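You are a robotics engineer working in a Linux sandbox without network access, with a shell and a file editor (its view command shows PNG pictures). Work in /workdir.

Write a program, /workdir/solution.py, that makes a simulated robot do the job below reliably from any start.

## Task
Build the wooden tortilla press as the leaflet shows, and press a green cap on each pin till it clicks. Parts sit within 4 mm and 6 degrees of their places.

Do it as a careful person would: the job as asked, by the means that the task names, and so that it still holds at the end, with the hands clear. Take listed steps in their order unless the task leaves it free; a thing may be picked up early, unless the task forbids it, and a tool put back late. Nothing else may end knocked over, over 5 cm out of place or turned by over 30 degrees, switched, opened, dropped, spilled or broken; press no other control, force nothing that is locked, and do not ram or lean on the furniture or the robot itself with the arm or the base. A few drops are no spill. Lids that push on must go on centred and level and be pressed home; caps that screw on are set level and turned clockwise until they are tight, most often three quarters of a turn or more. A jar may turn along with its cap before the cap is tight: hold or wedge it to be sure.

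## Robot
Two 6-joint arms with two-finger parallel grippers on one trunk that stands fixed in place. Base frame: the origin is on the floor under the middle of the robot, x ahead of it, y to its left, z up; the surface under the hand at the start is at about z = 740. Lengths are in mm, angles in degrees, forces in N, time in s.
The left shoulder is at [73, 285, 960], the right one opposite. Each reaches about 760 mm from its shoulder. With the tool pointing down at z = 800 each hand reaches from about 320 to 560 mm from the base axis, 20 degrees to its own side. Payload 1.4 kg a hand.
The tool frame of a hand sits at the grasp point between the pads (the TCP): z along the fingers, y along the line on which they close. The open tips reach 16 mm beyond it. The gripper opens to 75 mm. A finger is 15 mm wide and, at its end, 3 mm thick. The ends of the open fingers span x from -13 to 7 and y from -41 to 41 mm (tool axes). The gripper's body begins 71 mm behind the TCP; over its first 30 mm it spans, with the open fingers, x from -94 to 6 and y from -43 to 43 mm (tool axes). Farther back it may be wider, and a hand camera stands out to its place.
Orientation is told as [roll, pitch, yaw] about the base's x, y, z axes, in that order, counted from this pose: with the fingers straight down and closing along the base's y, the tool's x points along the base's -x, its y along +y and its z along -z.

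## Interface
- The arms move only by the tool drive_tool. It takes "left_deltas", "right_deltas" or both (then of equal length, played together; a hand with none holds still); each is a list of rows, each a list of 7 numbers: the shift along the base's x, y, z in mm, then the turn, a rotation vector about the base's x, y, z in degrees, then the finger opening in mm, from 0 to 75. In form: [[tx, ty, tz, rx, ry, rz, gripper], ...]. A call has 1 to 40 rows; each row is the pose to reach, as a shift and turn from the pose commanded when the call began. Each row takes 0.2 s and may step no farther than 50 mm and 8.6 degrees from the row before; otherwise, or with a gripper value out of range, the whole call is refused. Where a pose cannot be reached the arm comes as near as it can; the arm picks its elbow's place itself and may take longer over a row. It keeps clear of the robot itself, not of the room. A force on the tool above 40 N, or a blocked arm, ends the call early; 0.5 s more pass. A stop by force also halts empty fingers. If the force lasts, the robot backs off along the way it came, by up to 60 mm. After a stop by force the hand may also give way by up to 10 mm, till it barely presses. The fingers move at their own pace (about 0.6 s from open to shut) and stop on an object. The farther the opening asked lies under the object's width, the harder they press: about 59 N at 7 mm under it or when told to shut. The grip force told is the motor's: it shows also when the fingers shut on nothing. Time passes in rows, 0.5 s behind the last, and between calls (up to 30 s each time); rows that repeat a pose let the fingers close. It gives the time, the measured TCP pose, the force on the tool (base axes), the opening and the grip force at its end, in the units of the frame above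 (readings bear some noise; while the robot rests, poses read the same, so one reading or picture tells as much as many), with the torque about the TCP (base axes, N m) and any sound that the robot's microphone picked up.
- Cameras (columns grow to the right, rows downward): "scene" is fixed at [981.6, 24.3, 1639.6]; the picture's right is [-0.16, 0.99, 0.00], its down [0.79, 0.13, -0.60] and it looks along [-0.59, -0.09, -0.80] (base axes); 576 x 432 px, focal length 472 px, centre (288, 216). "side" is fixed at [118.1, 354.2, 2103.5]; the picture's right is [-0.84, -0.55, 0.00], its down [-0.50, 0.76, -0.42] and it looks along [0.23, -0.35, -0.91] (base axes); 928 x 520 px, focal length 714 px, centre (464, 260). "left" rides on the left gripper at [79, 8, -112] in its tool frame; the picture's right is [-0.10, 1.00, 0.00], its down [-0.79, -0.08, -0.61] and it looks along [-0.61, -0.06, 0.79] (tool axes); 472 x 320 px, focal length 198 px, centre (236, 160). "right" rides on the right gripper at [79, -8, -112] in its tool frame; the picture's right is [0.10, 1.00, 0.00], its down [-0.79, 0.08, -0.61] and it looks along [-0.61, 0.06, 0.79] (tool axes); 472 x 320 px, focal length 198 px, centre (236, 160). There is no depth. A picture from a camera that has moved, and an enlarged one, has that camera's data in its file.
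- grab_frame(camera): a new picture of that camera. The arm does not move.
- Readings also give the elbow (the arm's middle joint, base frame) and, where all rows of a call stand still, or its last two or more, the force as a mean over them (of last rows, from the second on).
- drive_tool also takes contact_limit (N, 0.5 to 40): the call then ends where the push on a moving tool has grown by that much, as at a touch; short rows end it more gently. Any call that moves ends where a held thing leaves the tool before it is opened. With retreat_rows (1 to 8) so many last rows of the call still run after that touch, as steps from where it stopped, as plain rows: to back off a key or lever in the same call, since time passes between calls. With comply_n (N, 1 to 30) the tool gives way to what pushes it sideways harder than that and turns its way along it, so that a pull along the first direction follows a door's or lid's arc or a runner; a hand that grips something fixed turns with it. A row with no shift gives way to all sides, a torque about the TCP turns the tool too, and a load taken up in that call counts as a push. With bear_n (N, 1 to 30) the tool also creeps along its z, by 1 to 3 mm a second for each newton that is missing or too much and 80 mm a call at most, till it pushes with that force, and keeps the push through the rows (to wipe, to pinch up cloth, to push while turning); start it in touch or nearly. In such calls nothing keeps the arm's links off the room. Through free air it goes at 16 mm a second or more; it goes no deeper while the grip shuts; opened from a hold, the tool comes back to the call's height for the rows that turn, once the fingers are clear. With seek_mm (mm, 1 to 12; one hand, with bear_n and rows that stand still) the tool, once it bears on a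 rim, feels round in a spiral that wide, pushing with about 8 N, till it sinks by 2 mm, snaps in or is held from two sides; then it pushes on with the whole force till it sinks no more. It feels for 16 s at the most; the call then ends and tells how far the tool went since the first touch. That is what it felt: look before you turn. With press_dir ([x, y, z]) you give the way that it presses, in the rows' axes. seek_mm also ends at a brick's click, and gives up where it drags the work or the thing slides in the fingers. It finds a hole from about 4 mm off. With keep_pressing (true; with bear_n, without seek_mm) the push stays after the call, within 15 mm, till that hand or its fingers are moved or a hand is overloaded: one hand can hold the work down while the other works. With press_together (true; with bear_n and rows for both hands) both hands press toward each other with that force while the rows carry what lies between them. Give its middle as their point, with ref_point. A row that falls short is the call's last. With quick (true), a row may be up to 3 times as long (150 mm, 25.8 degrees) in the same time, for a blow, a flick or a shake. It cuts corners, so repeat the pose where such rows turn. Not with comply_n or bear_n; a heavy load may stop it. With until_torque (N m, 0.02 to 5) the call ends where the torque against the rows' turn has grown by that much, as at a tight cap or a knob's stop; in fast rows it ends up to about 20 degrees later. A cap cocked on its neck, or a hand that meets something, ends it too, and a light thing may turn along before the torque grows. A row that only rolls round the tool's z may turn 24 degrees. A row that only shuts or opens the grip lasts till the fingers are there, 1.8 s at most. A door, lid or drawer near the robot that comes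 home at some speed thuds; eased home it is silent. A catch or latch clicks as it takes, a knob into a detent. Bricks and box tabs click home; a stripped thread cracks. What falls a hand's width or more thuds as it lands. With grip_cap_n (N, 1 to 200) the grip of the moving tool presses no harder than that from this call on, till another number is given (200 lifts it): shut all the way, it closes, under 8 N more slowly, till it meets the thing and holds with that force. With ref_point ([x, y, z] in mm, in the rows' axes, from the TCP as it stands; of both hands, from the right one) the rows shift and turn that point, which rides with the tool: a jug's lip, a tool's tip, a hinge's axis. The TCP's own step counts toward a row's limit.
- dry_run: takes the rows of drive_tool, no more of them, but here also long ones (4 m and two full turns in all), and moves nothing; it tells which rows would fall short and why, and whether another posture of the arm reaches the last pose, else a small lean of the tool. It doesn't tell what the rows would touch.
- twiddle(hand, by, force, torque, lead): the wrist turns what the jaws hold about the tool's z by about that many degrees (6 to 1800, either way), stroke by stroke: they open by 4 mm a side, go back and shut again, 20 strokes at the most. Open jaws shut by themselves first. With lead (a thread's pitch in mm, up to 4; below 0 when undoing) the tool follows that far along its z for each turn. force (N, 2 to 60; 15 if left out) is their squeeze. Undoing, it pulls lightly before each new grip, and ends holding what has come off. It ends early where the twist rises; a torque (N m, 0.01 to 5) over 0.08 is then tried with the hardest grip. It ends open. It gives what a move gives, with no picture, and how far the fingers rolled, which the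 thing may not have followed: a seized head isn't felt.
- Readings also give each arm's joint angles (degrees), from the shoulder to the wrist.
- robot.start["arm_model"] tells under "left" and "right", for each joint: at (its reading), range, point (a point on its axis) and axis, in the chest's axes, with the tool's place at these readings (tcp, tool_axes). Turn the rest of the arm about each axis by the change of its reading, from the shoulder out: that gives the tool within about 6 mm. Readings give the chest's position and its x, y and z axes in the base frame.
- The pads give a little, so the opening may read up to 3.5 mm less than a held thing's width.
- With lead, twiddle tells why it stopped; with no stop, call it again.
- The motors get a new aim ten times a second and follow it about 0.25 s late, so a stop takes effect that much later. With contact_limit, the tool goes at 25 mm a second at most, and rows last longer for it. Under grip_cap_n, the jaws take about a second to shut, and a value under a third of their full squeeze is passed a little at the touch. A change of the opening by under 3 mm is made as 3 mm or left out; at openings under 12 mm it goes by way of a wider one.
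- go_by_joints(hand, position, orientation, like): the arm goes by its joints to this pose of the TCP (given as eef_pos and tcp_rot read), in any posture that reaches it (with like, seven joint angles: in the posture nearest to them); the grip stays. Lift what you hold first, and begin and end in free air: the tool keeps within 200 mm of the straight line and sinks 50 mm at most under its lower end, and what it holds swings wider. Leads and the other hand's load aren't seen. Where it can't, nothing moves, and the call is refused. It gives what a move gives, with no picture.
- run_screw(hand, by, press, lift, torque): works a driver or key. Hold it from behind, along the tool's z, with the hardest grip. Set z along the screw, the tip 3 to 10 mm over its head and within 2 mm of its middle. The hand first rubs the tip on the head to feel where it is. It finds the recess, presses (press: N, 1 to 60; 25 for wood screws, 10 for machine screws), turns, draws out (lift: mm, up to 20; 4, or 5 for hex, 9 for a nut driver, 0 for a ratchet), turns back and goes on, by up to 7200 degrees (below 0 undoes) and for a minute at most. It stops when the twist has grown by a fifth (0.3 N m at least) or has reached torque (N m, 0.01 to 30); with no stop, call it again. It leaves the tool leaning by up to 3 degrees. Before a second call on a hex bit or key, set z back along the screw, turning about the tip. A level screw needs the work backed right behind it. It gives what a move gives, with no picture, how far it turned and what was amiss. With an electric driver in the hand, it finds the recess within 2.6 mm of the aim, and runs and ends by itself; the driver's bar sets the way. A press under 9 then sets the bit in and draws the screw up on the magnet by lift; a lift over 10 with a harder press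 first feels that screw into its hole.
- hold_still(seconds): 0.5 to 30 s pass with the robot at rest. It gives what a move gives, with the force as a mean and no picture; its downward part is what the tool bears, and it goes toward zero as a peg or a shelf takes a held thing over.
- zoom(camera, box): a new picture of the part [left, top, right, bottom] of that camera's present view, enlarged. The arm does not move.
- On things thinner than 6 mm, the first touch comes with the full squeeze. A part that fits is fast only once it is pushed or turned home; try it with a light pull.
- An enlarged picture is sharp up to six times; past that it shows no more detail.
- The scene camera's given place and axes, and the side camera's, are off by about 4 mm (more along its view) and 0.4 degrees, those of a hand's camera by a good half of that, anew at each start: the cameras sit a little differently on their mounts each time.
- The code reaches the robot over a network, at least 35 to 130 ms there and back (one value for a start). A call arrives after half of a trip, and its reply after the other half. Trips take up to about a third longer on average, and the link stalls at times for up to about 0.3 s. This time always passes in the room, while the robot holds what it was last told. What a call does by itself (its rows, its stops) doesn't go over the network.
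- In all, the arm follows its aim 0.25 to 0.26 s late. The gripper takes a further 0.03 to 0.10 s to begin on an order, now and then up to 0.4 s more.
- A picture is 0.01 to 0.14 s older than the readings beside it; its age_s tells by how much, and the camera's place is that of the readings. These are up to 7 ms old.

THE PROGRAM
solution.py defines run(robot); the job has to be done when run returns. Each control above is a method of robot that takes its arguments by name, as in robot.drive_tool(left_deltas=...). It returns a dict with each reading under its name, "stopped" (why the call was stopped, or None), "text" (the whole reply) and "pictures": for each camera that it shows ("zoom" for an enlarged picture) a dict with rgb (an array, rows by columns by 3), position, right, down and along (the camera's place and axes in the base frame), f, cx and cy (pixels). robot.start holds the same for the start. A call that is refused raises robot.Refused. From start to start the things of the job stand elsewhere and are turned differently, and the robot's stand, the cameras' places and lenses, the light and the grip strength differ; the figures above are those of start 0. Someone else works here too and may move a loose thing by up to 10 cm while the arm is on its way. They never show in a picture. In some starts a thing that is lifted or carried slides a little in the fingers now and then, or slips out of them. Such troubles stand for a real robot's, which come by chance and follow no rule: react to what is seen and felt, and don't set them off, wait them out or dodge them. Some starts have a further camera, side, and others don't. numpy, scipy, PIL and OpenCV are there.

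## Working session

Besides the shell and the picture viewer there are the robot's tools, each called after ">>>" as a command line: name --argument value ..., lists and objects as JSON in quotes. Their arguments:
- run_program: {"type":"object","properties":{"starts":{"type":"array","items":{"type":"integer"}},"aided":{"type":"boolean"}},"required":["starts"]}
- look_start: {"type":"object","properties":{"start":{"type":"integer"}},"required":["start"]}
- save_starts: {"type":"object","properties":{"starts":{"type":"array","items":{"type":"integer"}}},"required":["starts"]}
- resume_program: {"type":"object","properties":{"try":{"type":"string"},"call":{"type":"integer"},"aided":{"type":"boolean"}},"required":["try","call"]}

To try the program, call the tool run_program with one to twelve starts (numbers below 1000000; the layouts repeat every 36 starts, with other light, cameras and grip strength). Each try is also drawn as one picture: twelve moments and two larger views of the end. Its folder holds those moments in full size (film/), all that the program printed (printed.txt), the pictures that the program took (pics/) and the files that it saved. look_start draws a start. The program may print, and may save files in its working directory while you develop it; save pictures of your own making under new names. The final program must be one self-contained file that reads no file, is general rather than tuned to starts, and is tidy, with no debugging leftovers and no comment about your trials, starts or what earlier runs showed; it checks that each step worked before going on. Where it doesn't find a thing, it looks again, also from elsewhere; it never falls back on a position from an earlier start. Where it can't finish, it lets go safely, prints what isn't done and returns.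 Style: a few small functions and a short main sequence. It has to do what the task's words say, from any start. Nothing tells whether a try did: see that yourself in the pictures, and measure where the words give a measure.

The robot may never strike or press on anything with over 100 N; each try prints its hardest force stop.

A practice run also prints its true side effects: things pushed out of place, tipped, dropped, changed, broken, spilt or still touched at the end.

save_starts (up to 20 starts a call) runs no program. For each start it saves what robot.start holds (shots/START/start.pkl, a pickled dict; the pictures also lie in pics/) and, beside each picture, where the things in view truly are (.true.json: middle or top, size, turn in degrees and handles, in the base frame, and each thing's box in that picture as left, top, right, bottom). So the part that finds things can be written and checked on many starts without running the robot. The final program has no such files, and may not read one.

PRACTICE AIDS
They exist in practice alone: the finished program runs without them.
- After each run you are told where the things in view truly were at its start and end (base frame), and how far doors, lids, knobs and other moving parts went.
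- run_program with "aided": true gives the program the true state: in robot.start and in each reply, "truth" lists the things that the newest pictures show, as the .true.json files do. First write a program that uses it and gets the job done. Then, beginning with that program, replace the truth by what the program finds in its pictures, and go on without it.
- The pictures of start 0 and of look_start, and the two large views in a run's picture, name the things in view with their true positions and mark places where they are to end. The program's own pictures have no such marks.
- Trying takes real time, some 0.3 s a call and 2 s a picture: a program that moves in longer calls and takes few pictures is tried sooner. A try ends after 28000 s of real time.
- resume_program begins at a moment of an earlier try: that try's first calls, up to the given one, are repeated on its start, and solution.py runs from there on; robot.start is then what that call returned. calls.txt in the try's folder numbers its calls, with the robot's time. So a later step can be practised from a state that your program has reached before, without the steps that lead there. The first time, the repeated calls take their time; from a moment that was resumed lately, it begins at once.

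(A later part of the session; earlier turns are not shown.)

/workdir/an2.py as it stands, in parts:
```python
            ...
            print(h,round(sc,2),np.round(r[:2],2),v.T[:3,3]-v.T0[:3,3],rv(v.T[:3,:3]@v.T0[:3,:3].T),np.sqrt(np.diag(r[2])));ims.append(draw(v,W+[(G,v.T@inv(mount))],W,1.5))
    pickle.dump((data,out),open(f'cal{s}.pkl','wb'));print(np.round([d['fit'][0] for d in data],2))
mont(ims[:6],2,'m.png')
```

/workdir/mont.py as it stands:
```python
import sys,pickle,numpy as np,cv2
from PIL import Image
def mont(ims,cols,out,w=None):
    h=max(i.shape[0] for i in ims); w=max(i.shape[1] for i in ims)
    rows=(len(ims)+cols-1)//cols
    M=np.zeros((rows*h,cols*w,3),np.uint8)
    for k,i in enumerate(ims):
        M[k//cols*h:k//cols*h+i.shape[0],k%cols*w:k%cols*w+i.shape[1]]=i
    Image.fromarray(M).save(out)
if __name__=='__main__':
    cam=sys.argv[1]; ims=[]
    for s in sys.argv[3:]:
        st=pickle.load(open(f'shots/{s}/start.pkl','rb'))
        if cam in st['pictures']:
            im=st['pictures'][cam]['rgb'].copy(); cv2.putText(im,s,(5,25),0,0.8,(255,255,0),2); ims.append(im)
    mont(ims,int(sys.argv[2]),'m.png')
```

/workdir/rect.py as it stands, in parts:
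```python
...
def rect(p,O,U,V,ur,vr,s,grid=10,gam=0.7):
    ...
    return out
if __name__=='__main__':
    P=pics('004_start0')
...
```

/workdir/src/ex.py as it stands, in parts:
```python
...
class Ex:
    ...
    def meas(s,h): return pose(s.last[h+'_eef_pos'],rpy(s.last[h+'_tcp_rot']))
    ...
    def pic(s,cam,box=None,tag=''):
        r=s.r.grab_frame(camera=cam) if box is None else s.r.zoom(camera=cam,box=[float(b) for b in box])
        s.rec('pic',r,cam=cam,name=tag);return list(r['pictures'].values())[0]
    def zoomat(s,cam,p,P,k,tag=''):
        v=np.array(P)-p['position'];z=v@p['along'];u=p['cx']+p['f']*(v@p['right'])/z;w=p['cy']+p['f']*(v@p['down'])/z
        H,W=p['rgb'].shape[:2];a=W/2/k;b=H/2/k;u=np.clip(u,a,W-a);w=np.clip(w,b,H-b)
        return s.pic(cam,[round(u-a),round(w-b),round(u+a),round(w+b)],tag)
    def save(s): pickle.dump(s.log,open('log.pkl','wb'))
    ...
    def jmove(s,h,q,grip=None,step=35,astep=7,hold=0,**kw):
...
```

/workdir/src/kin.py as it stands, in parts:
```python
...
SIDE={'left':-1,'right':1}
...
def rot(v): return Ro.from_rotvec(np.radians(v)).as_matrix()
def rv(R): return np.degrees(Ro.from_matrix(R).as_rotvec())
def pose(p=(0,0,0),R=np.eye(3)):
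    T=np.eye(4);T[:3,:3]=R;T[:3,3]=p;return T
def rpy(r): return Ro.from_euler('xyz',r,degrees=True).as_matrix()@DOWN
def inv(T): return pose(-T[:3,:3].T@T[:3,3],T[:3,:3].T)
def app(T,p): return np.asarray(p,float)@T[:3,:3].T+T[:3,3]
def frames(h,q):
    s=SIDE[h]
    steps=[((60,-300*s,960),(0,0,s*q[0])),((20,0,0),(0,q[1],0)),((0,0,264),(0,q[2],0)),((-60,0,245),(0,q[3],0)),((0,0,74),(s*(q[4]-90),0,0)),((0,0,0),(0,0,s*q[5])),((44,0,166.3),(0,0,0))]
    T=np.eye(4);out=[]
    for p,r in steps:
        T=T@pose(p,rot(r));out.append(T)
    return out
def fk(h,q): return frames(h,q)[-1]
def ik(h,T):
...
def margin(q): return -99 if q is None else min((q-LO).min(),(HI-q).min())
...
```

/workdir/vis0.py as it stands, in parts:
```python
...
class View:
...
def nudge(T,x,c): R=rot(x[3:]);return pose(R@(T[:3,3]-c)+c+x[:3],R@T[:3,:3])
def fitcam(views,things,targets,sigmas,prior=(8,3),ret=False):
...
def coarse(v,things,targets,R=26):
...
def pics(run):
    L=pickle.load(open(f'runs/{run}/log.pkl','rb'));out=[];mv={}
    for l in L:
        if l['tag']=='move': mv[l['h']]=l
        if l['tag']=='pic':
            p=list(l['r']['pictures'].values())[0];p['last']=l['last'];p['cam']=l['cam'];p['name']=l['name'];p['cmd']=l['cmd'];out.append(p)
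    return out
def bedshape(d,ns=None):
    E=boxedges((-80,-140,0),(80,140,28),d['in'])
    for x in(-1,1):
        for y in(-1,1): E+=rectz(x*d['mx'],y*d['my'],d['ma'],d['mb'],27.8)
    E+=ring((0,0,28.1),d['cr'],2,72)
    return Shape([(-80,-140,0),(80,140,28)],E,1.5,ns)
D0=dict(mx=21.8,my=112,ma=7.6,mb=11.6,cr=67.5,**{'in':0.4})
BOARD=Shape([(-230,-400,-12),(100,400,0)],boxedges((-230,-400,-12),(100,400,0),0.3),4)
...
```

View /workdir/m.png

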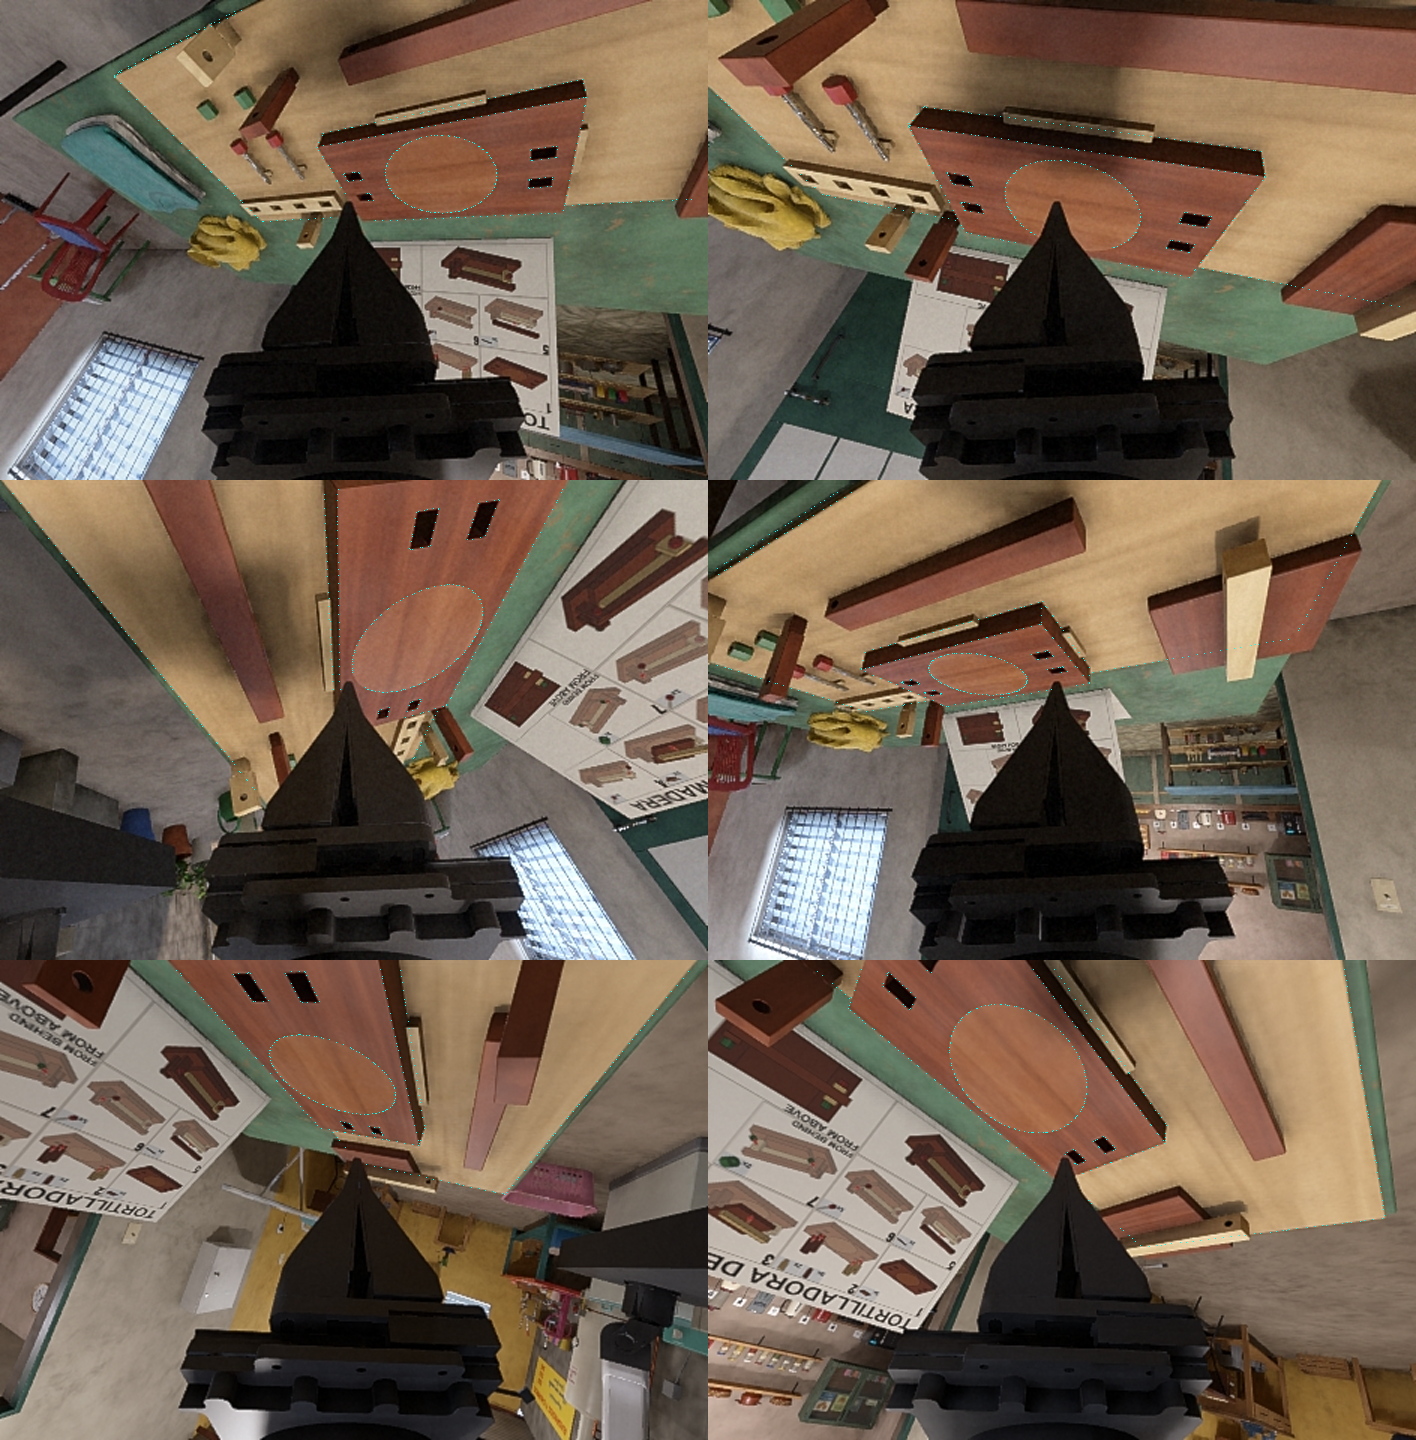

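```bash
cd /workdir; cat > an3.py <<'EOF'
from vis0 import *
from scipy.optimize import least_squares
MASS=[(1,(0,0,132),1.47),(2,(-50,0,120),0.98),(3,(0,0,55),0.47),(4,(0,0,5),0.4),(5,(0,0,80),0.7)]
def grav(h,q):
    F=frames(h,q);s=SIDE[h];ax=[F[0][:3,2]*s,F[1][:3,1],F[2][:3,1],F[3][:3,1],F[4][:3,0]*s,F[5][:3,2]*s];t=np.zeros(6)
    for i,c,m in MASS:
        p=app(F[i],c)
        for j in range(i+1): t[j]+=np.cross(p-F[j][:3,3],(0,0,-9.81*m))@ax[j]/1000
    return t
def model(h,d,x,use):
    q=d['q']+x[:6]+(x[18:24]*d['g'] if 'g' in use else 0)+(x[24:30]*np.sign(d['e']) if 'b' in use else 0)+(x[30:36]*(d['q']-(30,20,90,45,90,0))/50 if 's' in use else 0)+(x[36:42]*np.tanh(d['g']/0.1) if 't' in use else 0)
    T=fk(h,q)@d['mount']
    if 'm' in use: T=T@pose(x[6:9],rot(x[9:12]))
    if 'B' in use: T=nudge(T,x[12:18],np.array([60,-300*SIDE[h],960]))
    return T
if __name__=='__main__':
  for s in (0,1,2,4):
    data,_=pickle.load(open(f'cal{s}.pkl','rb'))
    for h in SIDE:
        D=[d for d in data if d['h']==h and d['fit'][0]>0.72]
        for d in D: d['g']=grav(h,d['q']);d['e']=ik(h,d['cmd'])-d['q'];d['mount']=inv(fk(h,d['q']))@d['T0']
        m=D[0]['mount']
        for d in D: d['mount']=m
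        for use in ['m','mg','mgB','mgb','mgs','mgt','mgbstB']:
            def raw(x): return np.array([np.r_[d['T'][:3,3]-(T:=model(h,d,x,use))[:3,3],rv(d['T'][:3,:3]@T[:3,:3].T)] for d in D])
            def f(x): return np.r_[(raw(x)/np.repeat([.7,.12],3)).ravel(),x/np.r_[[3]*6,[2.5]*3,[.3]*3,[2]*3,[.5]*3,[.5]*6,[.3]*6,[1]*6,[.5]*6]]
            r=least_squares(f,np.zeros(42),loss='soft_l1',max_nfev=8);R=raw(r.x)
            print(s,h,use,'rms',R.std(0))
            if use=='mgbstB' : print('     ',r.x.reshape(-1,6).tolist().__repr__() if 0 else np.round(r.x.reshape(-1,6),2))
    if s==1: break
EOF
time python3 an3.py
```

```text
0 left m rms [1.03 1.96 1.82 0.17 0.12 0.21]
0 left mg rms [1.9  2.67 2.02 0.31 0.13 0.23]
0 left mgB rms [2.97 3.27 2.67 0.27 0.26 0.24]
0 left mgb rms [2.84 2.74 1.81 0.31 0.29 0.31]
0 left mgs rms [1.26 1.72 1.88 0.22 0.12 0.28]
0 left mgt rms [2.35 2.86 2.29 0.27 0.34 0.2 ]
0 left mgbstB rms [2.56 2.17 1.94 0.27 0.34 0.32]
      [[-0.48  0.13 -0.05  0.89 -0.97 -2.25]
 [ 0.42  0.32  0.23  0.18 -1.2   0.75]
 [ 0.47  0.14  0.19 -0.21  0.35  0.46]
 [ 0.    0.12 -0.14  0.57 -0.01  0.  ]
 [-0.1  -0.18 -0.1  -0.05  0.05  0.11]
 [-0.52 -0.14 -0.01  0.2   0.04  0.02]
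 [ 0.    0.12 -0.05  0.87  0.1   0.  ]]
0 right m rms [0.88 1.3  1.45 0.16 0.18 0.2 ]
0 right mg rms [0.86 1.52 1.04 0.15 0.1  0.2 ]
0 right mgB rms [0.83 1.69 0.8  0.14 0.11 0.18]
0 right mgb rms [0.81 1.25 1.07 0.15 0.15 0.16]
0 right mgs rms [0.83 1.53 0.95 0.16 0.11 0.2 ]
0 right mgt rms [0.85 1.49 1.01 0.15 0.1  0.2 ]
0 right mgbstB rms [0.87 1.93 1.39 0.12 0.15 0.2 ]
      [[-0.39 -0.17  0.    0.07 -1.52  0.54]
 [-0.15  0.27  0.12  0.24 -0.12  0.92]
 [-0.04 -0.13  0.06  0.44 -0.03 -0.37]
 [-0.    0.04 -0.    0.22 -0.   -0.  ]
 [-0.17 -0.11 -0.07 -0.03 -0.03 -0.06]
 [ 0.08  0.22 -0.13 -0.2   0.02 -0.01]
 [-0.   -0.16  0.    0.06  0.08  0.  ]]
1 left m rms [0.91 1.47 1.31 0.14 0.16 0.17]
1 left mg rms [0.85 1.38 1.57 0.14 0.14 0.17]
1 left mgB rms [0.73 1.33 0.89 0.13 0.12 0.13]
1 left mgb rms [0.8  1.27 1.16 0.13 0.15 0.13]
1 left mgs rms [0.89 1.22 1.35 0.15 0.13 0.18]
1 left mgt rms [0.79 1.39 1.14 0.13 0.14 0.17]
1 left mgbstB rms [0.93 1.2  1.02 0.15 0.24 0.11]
      [[-0.21  0.09 -0.03  0.57  0.19  0.58]
 [ 0.    0.14  0.01  0.26  0.25 -0.51]
 [ 0.1  -0.07  0.13  0.26 -0.11  0.21]
 [ 0.    0.06 -0.08  0.21 -0.02  0.  ]
 [-0.11 -0.11  0.03  0.08 -0.03  0.  ]
 [-0.13 -0.11  0.05  0.14  0.04 -0.01]
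 [ 0.    0.09 -0.03  0.5  -0.    0.  ]]
1 right m rms [1.35 1.29 1.07 0.11 0.11 0.16]
1 right mg rms [1.21 1.28 1.16 0.11 0.09 0.16]
1 right mgB rms [0.82 0.84 0.48 0.1  0.06 0.13]
1 right mgb rms [1.57 1.17 1.06 0.11 0.08 0.14]
1 right mgs rms [1.17 1.08 1.11 0.1  0.09 0.17]
1 right mgt rms [1.11 1.27 1.15 0.1  0.12 0.16]
1 right mgbstB rms [1.24 1.   0.59 0.11 0.14 0.13]
      [[-0.08  0.07 -0.03  0.71  0.48 -1.62]
 [-0.45  0.1  -0.06 -0.13  0.34 -0.46]
 [ 0.33 -0.17  0.17 -0.39 -0.22 -0.07]
 [ 0.    0.05 -0.11  0.3  -0.01  0.  ]
 [-0.07 -0.07  0.03  0.07 -0.08 -0.  ]
 [-0.12 -0.09  0.15  0.1   0.03 -0.08]
 [-0.    0.06 -0.03  0.61  0.01  0.  ]]
real	0m29.100s
user	0m46.919s
sys	0m0.087s
```

```bash
cd /workdir; cat > an4.py <<'EOF'
from an3 import *
import sys
for s in (0,1,2,4):
    data,_=pickle.load(open(f'cal{s}.pkl','rb'))
    for h in SIDE:
        D=[d for d in data if d['h']==h and d['fit'][0]>0.72]
        for d in D: d['g']=grav(h,d['q']);d['e']=ik(h,d['cmd'])-d['q'];d['mount']=inv(fk(h,d['q']))@d['T0']
        m=D[0]['mount']
        for d in D: d['mount']=m
        for use in ['mg','mgB','mgBb','mgBs','mgBt','mgbstB']:
            def raw(x): return np.array([np.r_[d['T'][:3,3]-(T:=model(h,d,x,use))[:3,3],rv(d['T'][:3,:3]@T[:3,:3].T)] for d in D])
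            Wt=np.array([np.linalg.inv(np.linalg.cholesky(d['cov']+np.diag(np.repeat([.2,.03],3)**2))) for d in D])
            pr=np.r_[[3]*6,[2.5]*3,[.3]*3,[2]*3,[.5]*3,[.5]*6,[.3]*6,[1]*6,[.5]*6]
            f=lambda x:np.r_[np.einsum('nij,nj->ni',Wt,raw(x)).ravel(),x/pr]
            x=np.zeros(42);f0=f(x);J=np.array([(f(x+1e-3*e)-f0)/1e-3 for e in np.eye(42)]).T
            for it in range(4): x=x-np.linalg.lstsq(J,f(x),rcond=None)[0]
            R=raw(x)
            # error at tcp
            E=np.array([(d['T']@inv(m))[:3,3]-(model(h,d,x,use)@inv(m))[:3,3] for d in D])
            print(s,h,use.ljust(7),'rms',R.std(0),'tcp',E.std(0),'chi',round(np.sqrt((f(x)**2).mean()),2))
            if use=='mgbstB' : print('     dq',x[:6],'mount',x[6:12],'base',x[12:18],'\n     g',x[18:24],'b',x[24:30],'\n     s',x[30:36],'t',x[36:])
EOF
time python3 an4.py
```

```text
0 left mg      rms [0.84 1.9  1.79 0.24 0.2  0.22] tcp [0.89 1.7  1.46] chi 3.63
0 left mgB     rms [0.67 0.85 0.87 0.11 0.11 0.19] tcp [0.76 0.94 0.74] chi 2.53
0 left mgBb    rms [0.44 0.55 0.63 0.08 0.09 0.08] tcp [0.44 0.52 0.46] chi 1.3
0 left mgBs    rms [0.69 0.81 0.84 0.11 0.09 0.18] tcp [0.79 0.88 0.69] chi 2.41
0 left mgBt    rms [0.67 0.84 0.87 0.11 0.1  0.19] tcp [0.76 0.94 0.74] chi 2.53
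0 left mgbstB  rms [0.44 0.53 0.62 0.07 0.08 0.09] tcp [0.42 0.47 0.45] chi 1.18
     dq [-0.26 -0.18  0.34  2.33 -1.57 -2.09] mount [ 2.89 -1.18  1.45 -0.1  -0.03 -0.11] base [10.22  0.44 -2.27  0.2  -0.74  0.01] 
     g [-0.    0.08 -0.03  0.34  0.08 -0.  ] b [-0.14 -0.08 -0.02 -0.04 -0.07 -0.06] 
     s [-0.18 -0.13  0.05  0.09 -0.04 -0.01] t [ 0.   -0.01  0.01  0.08  0.18  0.  ]
0 right mg      rms [0.99 1.15 0.99 0.15 0.15 0.19] tcp [0.95 1.11 0.84] chi 2.76
0 right mgB     rms [0.41 0.99 0.55 0.13 0.07 0.17] tcp [0.42 1.   0.45] chi 2.14
0 right mgBb    rms [0.29 0.91 0.54 0.13 0.07 0.12] tcp [0.27 0.76 0.41] chi 1.44
0 right mgBs    rms [0.43 1.   0.53 0.14 0.08 0.17] tcp [0.42 1.   0.43] chi 2.11
0 right mgBt    rms [0.41 1.   0.55 0.13 0.07 0.17] tcp [0.42 1.01 0.46] chi 2.12
0 right mgbstB  rms [0.29 0.92 0.53 0.12 0.07 0.12] tcp [0.26 0.75 0.4 ] chi 1.36
     dq [-0.52 -1.38  1.06 -0.27 -2.28  1.8 ] mount [-2.53  3.18  0.95  0.24  0.21  0.28] base [-0.58 -3.72 -0.85 -0.25 -0.4  -0.01] 
     g [-0.    0.19 -0.17  0.57  0.32  0.  ] b [-0.12 -0.04 -0.02 -0.04 -0.1  -0.1 ] 
     s [ 0.01 -1.    0.06  0.23  0.27  0.02] t [ 0.   -0.04  0.03 -0.1   0.2   0.  ]
1 left mg      rms [1.08 1.37 1.44 0.18 0.23 0.16] tcp [0.91 1.32 1.13] chi 2.86
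1 left mgB     rms [0.77 0.86 0.53 0.08 0.15 0.12] tcp [0.64 0.89 0.42] chi 1.94
1 left mgBb    rms [0.66 0.66 0.44 0.08 0.14 0.06] tcp [0.48 0.6  0.31] chi 1.24
1 left mgBs    rms [0.69 0.83 0.53 0.09 0.15 0.12] tcp [0.57 0.85 0.42] chi 1.88
1 left mgBt    rms [0.71 0.87 0.54 0.07 0.14 0.12] tcp [0.55 0.92 0.43] chi 1.85
1 left mgbstB  rms [0.57 0.64 0.43 0.08 0.12 0.07] tcp [0.41 0.56 0.29] chi 1.11
     dq [-0.16  0.09  1.19  1.07  0.14  1.43] mount [ 1.96  0.25 -1.18  0.23 -0.2  -0.25] base [ 5.37 -0.89 -2.05  0.26 -0.74  0.  ] 
     g [-0.    0.04 -0.2   0.45  0.42 -0.  ] b [-0.11 -0.07  0.01  0.04 -0.03  0.03] 
     s [-0.17 -0.1  -0.11 -0.1   0.2  -0.03] t [0.   0.   0.03 0.13 0.08 0.  ]
1 right mg      rms [1.05 1.19 1.21 0.17 0.16 0.16] tcp [1.01 1.05 0.95] chi 2.65
1 right mgB     rms [0.61 0.8  0.55 0.1  0.07 0.13] tcp [0.6  0.84 0.48] chi 1.95
1 right mgBb    rms [0.51 0.7  0.37 0.09 0.05 0.11] tcp [0.5  0.71 0.26] chi 1.53
1 right mgBs    rms [0.6  0.79 0.56 0.1  0.06 0.13] tcp [0.59 0.83 0.49] chi 1.94
1 right mgBt    rms [0.59 0.79 0.54 0.1  0.07 0.13] tcp [0.58 0.83 0.48] chi 1.94
1 right mgbstB  rms [0.5  0.7  0.37 0.09 0.05 0.11] tcp [0.48 0.7  0.26] chi 1.52
     dq [ 0.11 -0.26 -0.44  0.96  0.49 -2.01] mount [-0.64 -0.   -2.   -0.23 -0.13 -0.1 ] base [ 4.85  1.71  0.41 -0.33 -0.25  0.  ] 
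     g [-0.    0.04  0.11  0.31  0.5  -0.  ] b [-0.08 -0.07  0.    0.01 -0.05 -0.01] 
     s [ 0.   -0.03 -0.01  0.03  0.13  0.01] t [ 0.   -0.01 -0.01  0.08 -0.01  0.  ]
2 left mg      rms [0.86 1.19 0.98 0.18 0.13 0.17] tcp [0.82 1.11 0.81] chi 2.51
2 left mgB     rms [0.72 0.63 0.59 0.08 0.11 0.14] tcp [0.7  0.75 0.51] chi 1.99
2 left mgBb    rms [0.67 0.45 0.55 0.05 0.11 0.11] tcp [0.58 0.53 0.43] chi 1.47
2 left mgBs    rms [0.71 0.62 0.58 0.08 0.11 0.14] tcp [0.7  0.73 0.49] chi 1.97
2 left mgBt    rms [0.72 0.63 0.59 0.08 0.11 0.14] tcp [0.69 0.75 0.51] chi 1.99
2 left mgbstB  rms [0.65 0.48 0.54 0.05 0.11 0.11] tcp [0.56 0.54 0.41] chi 1.43
     dq [-0.02 -0.48  0.52  0.62 -0.3  -1.25] mount [0.67 0.67 1.68 0.04 0.09 0.06] base [ 6.19 -0.11  1.61  0.05 -0.46  0.  ] 
     g [ 0.    0.08  0.03  0.35 -0.12 -0.  ] b [-0.1  -0.06  0.   -0.01 -0.08 -0.05] 
     s [-0.04 -0.22 -0.06  0.09 -0.42  0.05] t [-0.   -0.01  0.01  0.33  0.02  0.  ]
2 right mg      rms [1.69 3.22 2.6  0.37 0.44 0.18] tcp [1.5  2.96 1.85] chi 5.67
2 right mgB     rms [1.11 1.27 0.86 0.15 0.22 0.17] tcp [0.77 1.15 0.65] chi 2.44
2 right mgBb    rms [0.96 1.01 0.79 0.14 0.21 0.12] tcp [0.65 0.86 0.58] chi 1.94
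2 right mgBs    rms [0.95 1.02 0.86 0.13 0.21 0.15] tcp [0.66 0.98 0.66] chi 2.26
2 right mgBt    rms [1.11 1.25 0.86 0.15 0.22 0.16] tcp [0.78 1.14 0.65] chi 2.42
2 right mgbstB  rms [0.88 0.84 0.82 0.12 0.2  0.11] tcp [0.57 0.72 0.6 ] chi 1.8
     dq [ 0.68 -0.99  0.34  4.52  2.64  2.52] mount [ 0.58  0.79 -0.76 -0.38 -0.01  0.  ] base [17.02  0.41 -2.75  0.17 -0.61  0.02] 
     g [ 0.    0.22 -0.13  0.43 -0.48 -0.  ] b [-0.13 -0.05  0.    0.01  0.04 -0.03] 
     s [-0.18 -1.38 -0.16 -0.2  -0.83  0.04] t [ 0.   -0.03  0.01  0.08  0.03  0.  ]
4 left mg      rms [1.21 1.4  1.47 0.24 0.18 0.15] tcp [1.09 1.28 1.2 ] chi 3.21
4 left mgB     rms [0.77 0.93 0.56 0.11 0.13 0.13] tcp [0.69 0.9  0.44] chi 1.96
4 left mgBb    rms [0.71 0.86 0.5  0.1  0.12 0.1 ] tcp [0.62 0.75 0.38] chi 1.57
4 left mgBs    rms [0.67 0.94 0.64 0.12 0.13 0.12] tcp [0.57 0.92 0.48] chi 1.87
4 left mgBt    rms [0.7  0.97 0.52 0.1  0.11 0.13] tcp [0.56 0.94 0.42] chi 1.8
4 left mgbstB  rms [0.58 0.89 0.5  0.09 0.11 0.09] tcp [0.44 0.78 0.36] chi 1.32
     dq [-0.21  1.16  0.9  -0.18 -1.    3.7 ] mount [ 0.81  1.93 -0.35  0.13  0.26  0.12] base [ 3.96  3.35  1.67  0.05 -1.23  0.01] 
     g [ 0.   -0.04  0.    0.29 -0.04  0.  ] b [-0.1  -0.08 -0.03 -0.03 -0.08 -0.05] 
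     s [ 0.01  0.43 -0.21 -0.18 -0.16 -0.01] t [-0.    0.03  0.02  0.17  0.11  0.  ]
4 right mg      rms [0.96 1.01 1.42 0.16 0.15 0.2 ] tcp [0.97 0.86 1.19] chi 2.89
4 right mgB     rms [0.68 0.57 0.55 0.07 0.09 0.16] tcp [0.75 0.64 0.49] chi 2.09
4 right mgBb    rms [0.45 0.45 0.45 0.05 0.09 0.09] tcp [0.43 0.44 0.31] chi 1.2
4 right mgBs    rms [0.69 0.62 0.58 0.08 0.11 0.16] tcp [0.72 0.66 0.49] chi 2.05
4 right mgBt    rms [0.68 0.57 0.55 0.07 0.09 0.16] tcp [0.75 0.64 0.49] chi 2.09
4 right mgbstB  rms [0.46 0.45 0.44 0.05 0.1  0.09] tcp [0.43 0.44 0.3 ] chi 1.19
     dq [-0.4  -0.09  0.14  1.   -1.44 -0.01] mount [ 0.68 -2.98 -2.66 -0.15 -0.21 -0.19] base [ 4.7  -2.15  1.53 -0.39 -0.59 -0.01] 
     g [-0.    0.05  0.03  0.24  0.23  0.  ] b [-0.12 -0.07 -0.02 -0.03 -0.02 -0.03] 
     s [ 0.03 -0.    0.06  0.01 -0.13  0.02] t [ 0.   -0.    0.   -0.06  0.03  0.  ]
real	0m8.488s
user	0m8.631s
sys	0m0.048s
```

```bash
cd /workdir; cat > an5.py <<'EOF'
from vis0 import *
import rect as RR
BED=bedshape(D0);Tb=pose((542,-95,752));W=[(BED,Tb),(BOARD,Tb)]
P=pics('006_start0');P4=pics('004_start0');cams={}
for cam in('scene','side'):
    vs=[View(p) for p in P if p['cam']==cam];v=vs[0];coarse(v,W,W)
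    r=fitcam(vs[:1],W,W,[.3,.25,.12],(6,.5))
    vs=vs[1:]+[View(p) for p in P4[:18] if p['cam']==cam]
    for w in vs: w.T=v.T.copy()
    r=fitcam(vs,W,W,[.12,.06,.03,.02,.02],(8,.5));print(cam,r[:2],vs[1].T[:3,3]-vs[1].T0[:3,3],rv(vs[1].T[:3,:3]@vs[1].T0[:3,:3].T));cams[cam]=vs[0].T
pickle.dump(cams,open('cams0.pkl','wb'))
def fix(p):
    T=cams[p['cam']];return dict(p,position=T[:3,3],right=T[:3,0],down=T[:3,1],along=T[:3,2])
Q=[fix(p) for p in P4[:18]];S=[fix(p) for p in P if p['cam']=='side'];C=[fix(p) for p in P if p['cam']=='scene']
B=(542,-95,766);Y=(0,1,0);X=(1,0,0)
ims=[RR.rect(S[1],B,Y,X,(-400,-130),(0,100),6),RR.rect(S[2],B,Y,X,(-100,170),(-100,0),6),RR.rect(C[2],B,Y,X,(-100,170),(0,100),6)]
mont(ims,1,'m.png')
EOF
python3 an5.py
```

```text
scene (np.float64(0.7927159013236731), np.float64(0.585961836219666)) [ 0.52  2.83 -0.75] [-0.5  -0.3   0.32]
side (np.float64(0.5154628684093459), np.float64(1.0019448011208043)) [-10.59  22.28 -48.  ] [-1.7  -0.89  0.46]
```

View /workdir/m.png

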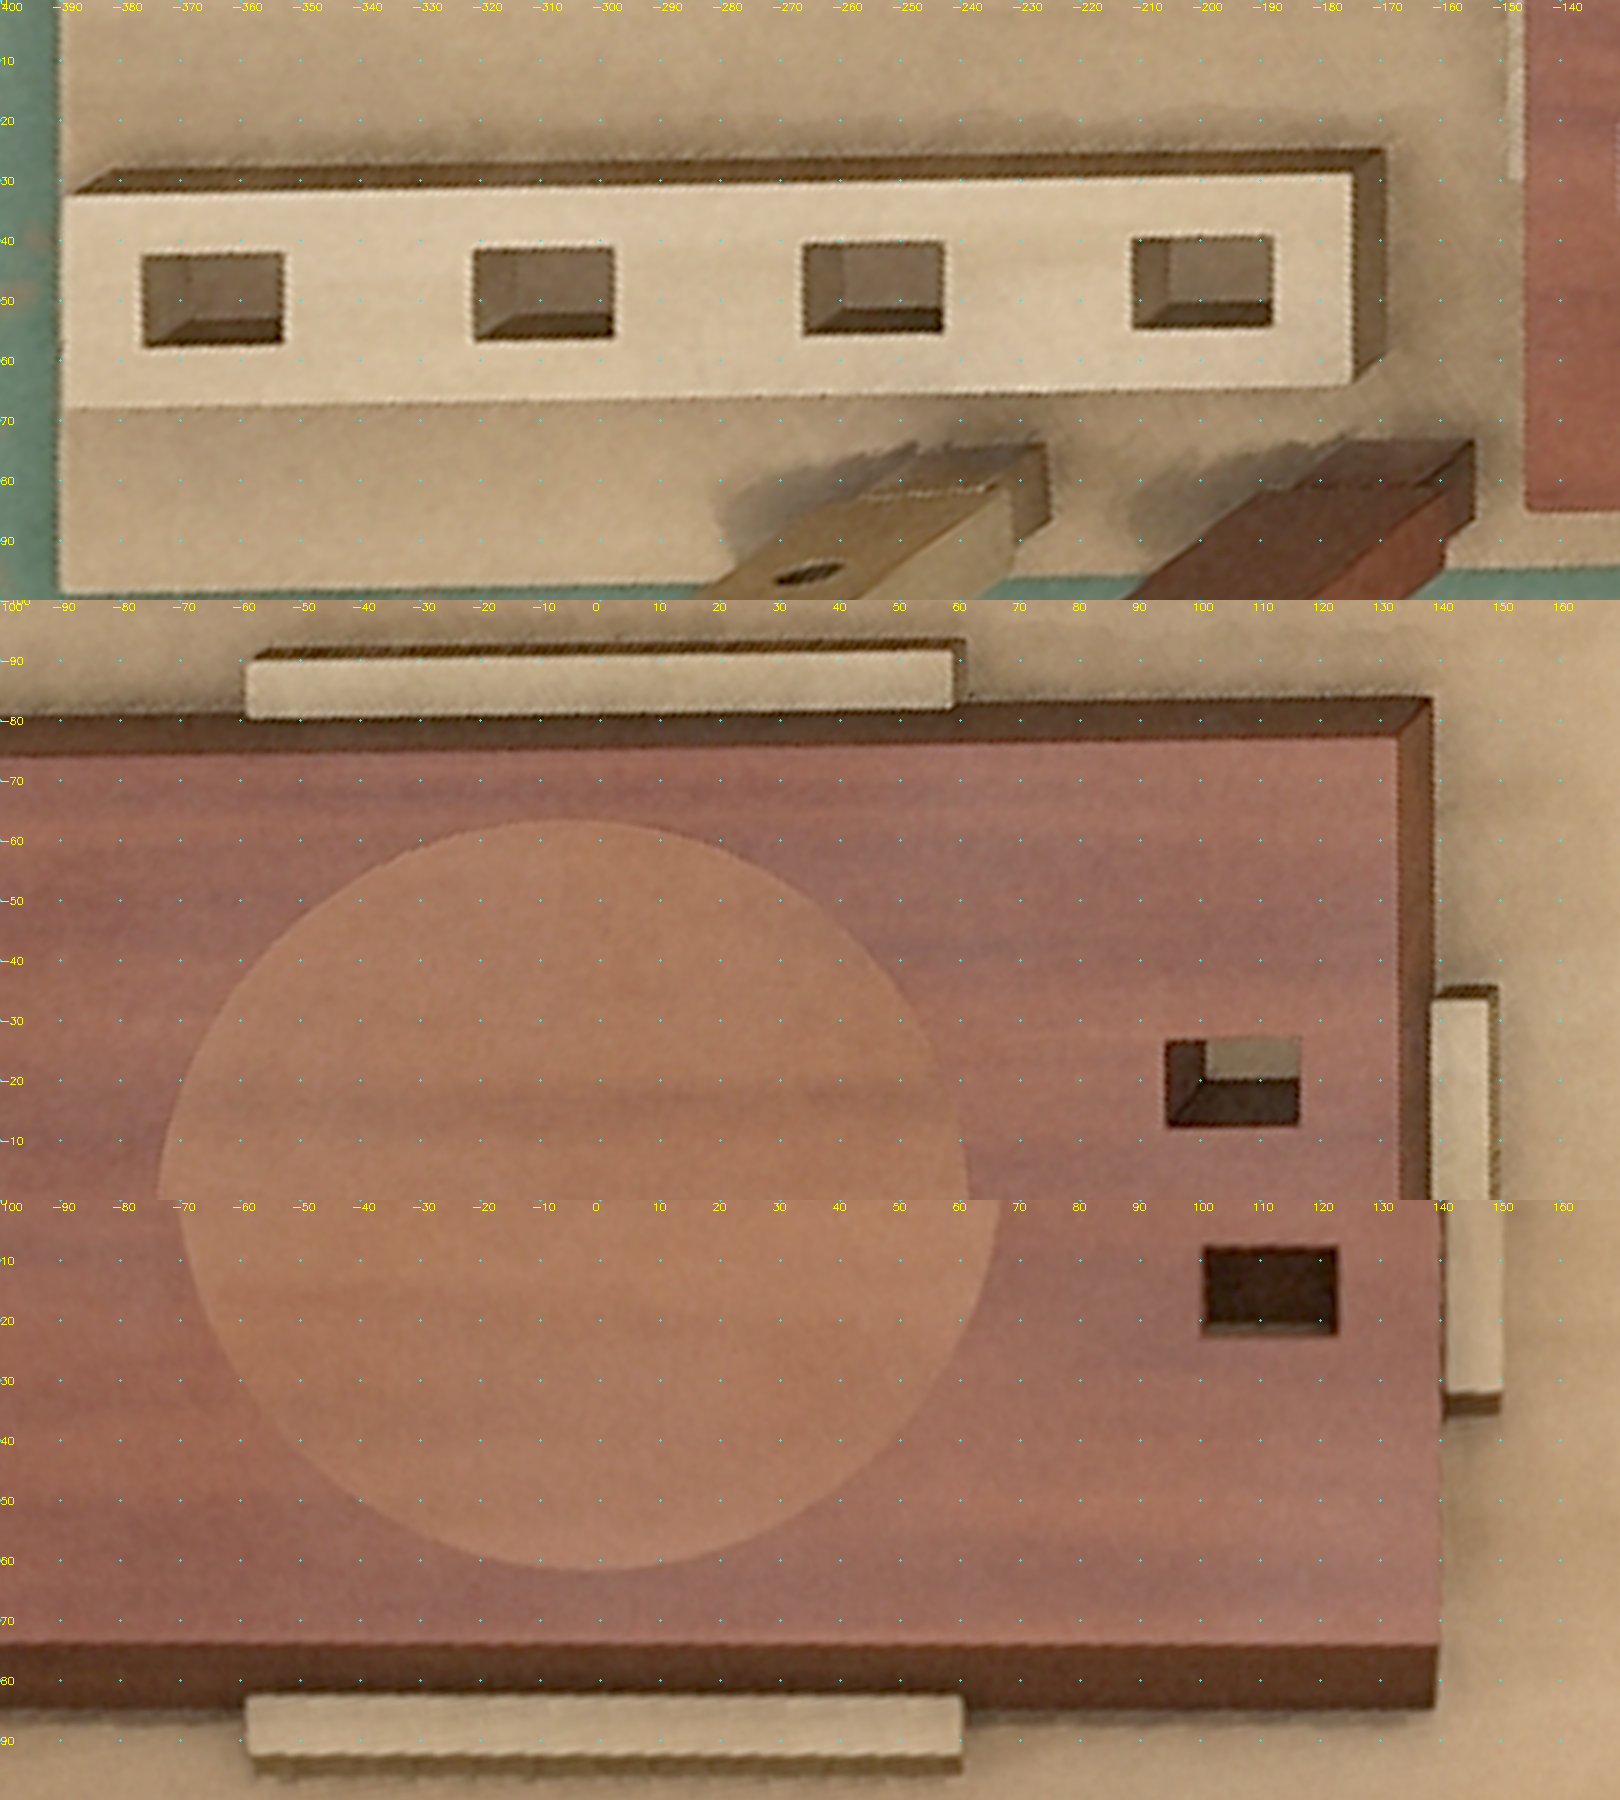

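```bash
cd /workdir; cat > t4.py <<'EOF'
def run(robot):
    e=Ex(robot);B=np.array([542,-95,752.])
    park={h:np.array([-25,-10,100,70,90,0.]) for h in SIDE}
    try:
        for h in SIDE: e.jmove(h,park[h])
        sc=robot.start['pictures']['scene'];sd=robot.start['pictures']['side']
        for cam,cp in (('side',sd),('scene',sc)):
            best=None
            for P in [np.array([x,y,z]) for x in(400,480,560) for y in(0,100,200) for z in (980,1080,1180)]:
                v=P-cp['position'];v/=np.linalg.norm(v)
                for a in range(0,360,10):
                    z=np.cross(v,(0,0,1));z/=np.linalg.norm(z);z=rot(v*a)@z
                    for sg in(1,-1):
                        T=pose(P,np.array([np.cross(sg*v,z),sg*v,z]).T);m=margin(ik('left',T))
                        if best is None or m>best[0]: best=(m,T)
            print(best)
            e.jmove('left',ik('left',best[1]),grip=0,hold=5)
            for g in (0,20):
                e.jmove('left',ik('left',best[1]),grip=g,hold=5)
                e.zoomat(cam,cp,app(e.meas('left'),(-10,0,-110)),1.7 if cam=='side' else 1.0,'sideview');e.zoomat(cam,cp,app(e.meas('left'),(-20,0,-40)),4 if cam=='side' else 2.5,'sideview')
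        e.jmove('left',park['left'],grip=75)
        def look(h,c,R,pts):
            T=pose(np.array(c)-R@(79,0,-112),R);q=ik(h,T);print(h,np.round(q),T[:3,3].round())
            if margin(q)<3: print('skip');return
            e.jmove(h,q,hold=2);p=e.pic(h,None,'wide')
            for nm,P,k in pts: e.zoomat(h,p,P,k,nm)
        look('right',(290,-340,1000),rpy((0,-5,0)),[('cap',(386,-305,762),6),('cap',(386,-375,762),6),('pin',(485,-305,762),4),('tall',(381,-235,800),2.5)])
        look('right',(470,-420,990),rpy((25,0,70)),[('cap',(386,-305,762),6),('pin',(485,-305,762),4),('tall',(381,-235,800),3)])
        look('right',(440,-320,960),rpy((0,-25,0)),[('short',(625,-337,790),4),('tall',(625,-265,800),4),('rack',(592,-300,766),2.5),('rack',(592,-420,766),2.5)])
        look('right',(250,-130,990),rpy((0,-10,10)),[('lever',(387,-140,764),4),('lever',(387,-24,764),1.5),('tall',(381,-235,800),3),('short',(323,-274,790),3)])
        e.jmove('right',park['right'])
        look('left',(470,60,950),rpy((30,-10,70)),[('lid',(460,225,790),4),('lid',(560,231,780),1.8),('lid',(630,235,790),4)])
        look('left',(330,231,960),rpy((0,-20,0)),[('lid',(460,225,790),4),('lid',(560,231,780),2)])
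        look('left',(470,380,950),rpy((-30,-10,-70)),[('lid',(460,225,790),4),('lid',(560,231,780),1.8),('lid',(630,235,790),4)])
        look('left',(300,60,990),rpy((0,-10,-10)),[('lever',(387,100,764),4),('lever',(387,-24,764),1.5),('mort',(542,17,780),5)])
        e.jmove('left',park['left'])
        for cam,cp in (('side',sd),('scene',sc)):
            e.pic(cam,None,'wide')
            for nm,P,k in [('lid',(545,231,775),3.5),('lever',(387,-24,764),3.5),('leaflet',(831,-162,873),1.6)]: e.zoomat(cam,cp,P,k,nm)
    finally: e.save()
EOF
cat src/kin.py src/ex.py t4.py > solution.py
```

```text
(no output)
```

>>> run_program --starts '[0]'

```text
start 0: the program crashed; ended at 39 s after 36 calls; force stops 0; side effects: none; picture: runs/007_start0/film.png
truly, at the start (base frame, mm): short post middle [323.0, -274.0, 789.0], turned -169.0 degrees; short post middle [625.0, -337.0, 789.0], turned -86.0 degrees; tall post middle [381.0, -235.0, 802.0], turned -84.0 degrees; tall post middle [625.0, -265.0, 802.0], turned 90.0 degrees; press lid middle [545.0, 231.0, 775.0], turned 5.0 degrees; press lever middle [387.0, -24.0, 764.0], turned -90.0 degrees; hinge pin middle [485.0, -305.0, 762.0], turned -90.0 degrees; hinge pin middle [485.0, -375.0, 762.0], turned -90.0 degrees; pin cap middle [386.0, -305.0, 762.0], turned -90.0 degrees; pin cap middle [386.0, -375.0, 762.0], turned -90.0 degrees; tortilla press work board middle [477.0, -95.0, 753.0], turned -90.0 degrees; press bed middle [542.0, -95.0, 766.0], turned -90.0 degrees; folded teal t-shirt middle [463.0, -668.0, 771.0], turned -89.0 degrees; folded white t-shirt middle [461.0, -665.0, 750.0], turned -91.0 degrees
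truly, at the end (base frame, mm): short post middle [323.0, -274.0, 789.0], turned -169.0 degrees; short post middle [625.0, -337.0, 789.0], turned -86.0 degrees; tall post middle [381.0, -235.0, 802.0], turned -84.0 degrees; tall post middle [625.0, -265.0, 802.0], turned 90.0 degrees; press lid middle [545.0, 231.0, 775.0], turned 5.0 degrees; press lever middle [387.0, -24.0, 764.0], turned -90.0 degrees; hinge pin middle [485.0, -305.0, 762.0], turned -90.0 degrees; hinge pin middle [485.0, -375.0, 762.0], turned -90.0 degrees; pin cap middle [386.0, -305.0, 762.0], turned -90.0 degrees; pin cap middle [386.0, -375.0, 762.0], turned -90.0 degrees; folded teal t-shirt middle [463.0, -668.0, 771.0], turned -89.0 degrees; folded white t-shirt middle [461.0, -665.0, 750.0], turned -91.0 degrees
88299563e-01,  9.42765878e-01,
         4.00000000e+02],
       [ 9.79434614e-01,  1.57700577e-01, -1.25850563e-01,
         2.00000000e+02],
       [-1.12392061e-01,  9.44464870e-01,  3.08794648e-01,
         1.18000000e+03],
       [ 0.00000000e+00,  0.00000000e+00,  0.00000000e+00,
         1.00000000e+00]]))
(np.float64(63.0593789546913), array([[ 2.16988045e-01,  6.61113497e-01,  7.18223595e-01,
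         4.00000000e+02],
       [ 9.49578504e-01,  2.76221767e-02, -3.12310231e-01,
         0.00000000e+00],
       [-2.26311408e-01,  7.49777274e-01, -6.21785483e-01,
         9.80000000e+02],
       [ 0.00000000e+00,  0.00000000e+00,  0.00000000e+00,
         1.00000000e+00]]))
right [ -7.  18. 102.  55.  89.  -7.] [ 378. -340.  895.]
right [ -1.  62.  37. 105.  82. -73.] [ 453. -330.  888.]
skip
right [-2. 40. 72. 43. 89. -2.] [ 559. -320.  892.]
right [ 32.  18. 103.  50.  94.  22.] [ 346. -113.  893.]
AttributeError: 'NoneType' object has no attribute 'rint'

The above exception was the direct cause of the following exception:

Traceback (most recent call last):
  File "solution.py", line 122, in run
    look('left',(470,60,950),rpy((30,-10,70)),[('lid',(460,225,790),4),('lid',(560,231,780),1.8),('lid',(630,235,790),4)])
    ~~~~^^^^^^^^^^^^^^^^^^^^^^^^^^^^^^^^^^^^^^^^^^^^^^^^^^^^^^^^^^^^^^^^^^^^^^^^^^^^^^^^^^^^^^^^^^^^^^^^^^^^^^^^^^^^^^^^^^
  File "solution.py", line 113, in look
    T=pose(np.array(c)-R@(79,0,-112),R);q=ik(h,T);print(h,np.round(q),T[:3,3].round())
                                                          ~~~~~~~~^^^
TypeError: loop of ufunc does not support argument 0 of type NoneType which has no callable rint method
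```

```bash
cd /workdir; R=$(ls runs | tail -1); cat > grip.py <<EOF
from vis0 import *
import rect as RR
P=pics('$R');ims=[]
for i in (0,1,5,7):
    p=P[i];l=p['last'];T=pose(l['left_eef_pos'],rpy(l['left_tcp_rot']))
    big=i in(0,4)
    ims.append(RR.rect(p,T[:3,3],T[:3,0],T[:3,2],(-160,120) if big else (-110,30),(-300,30) if big else (-110,30),2.5 if big else 6,20 if big else 10,0.5))
mont(ims,2,'m.png')
EOF
python3 grip.py
```

```text
(no output)
```

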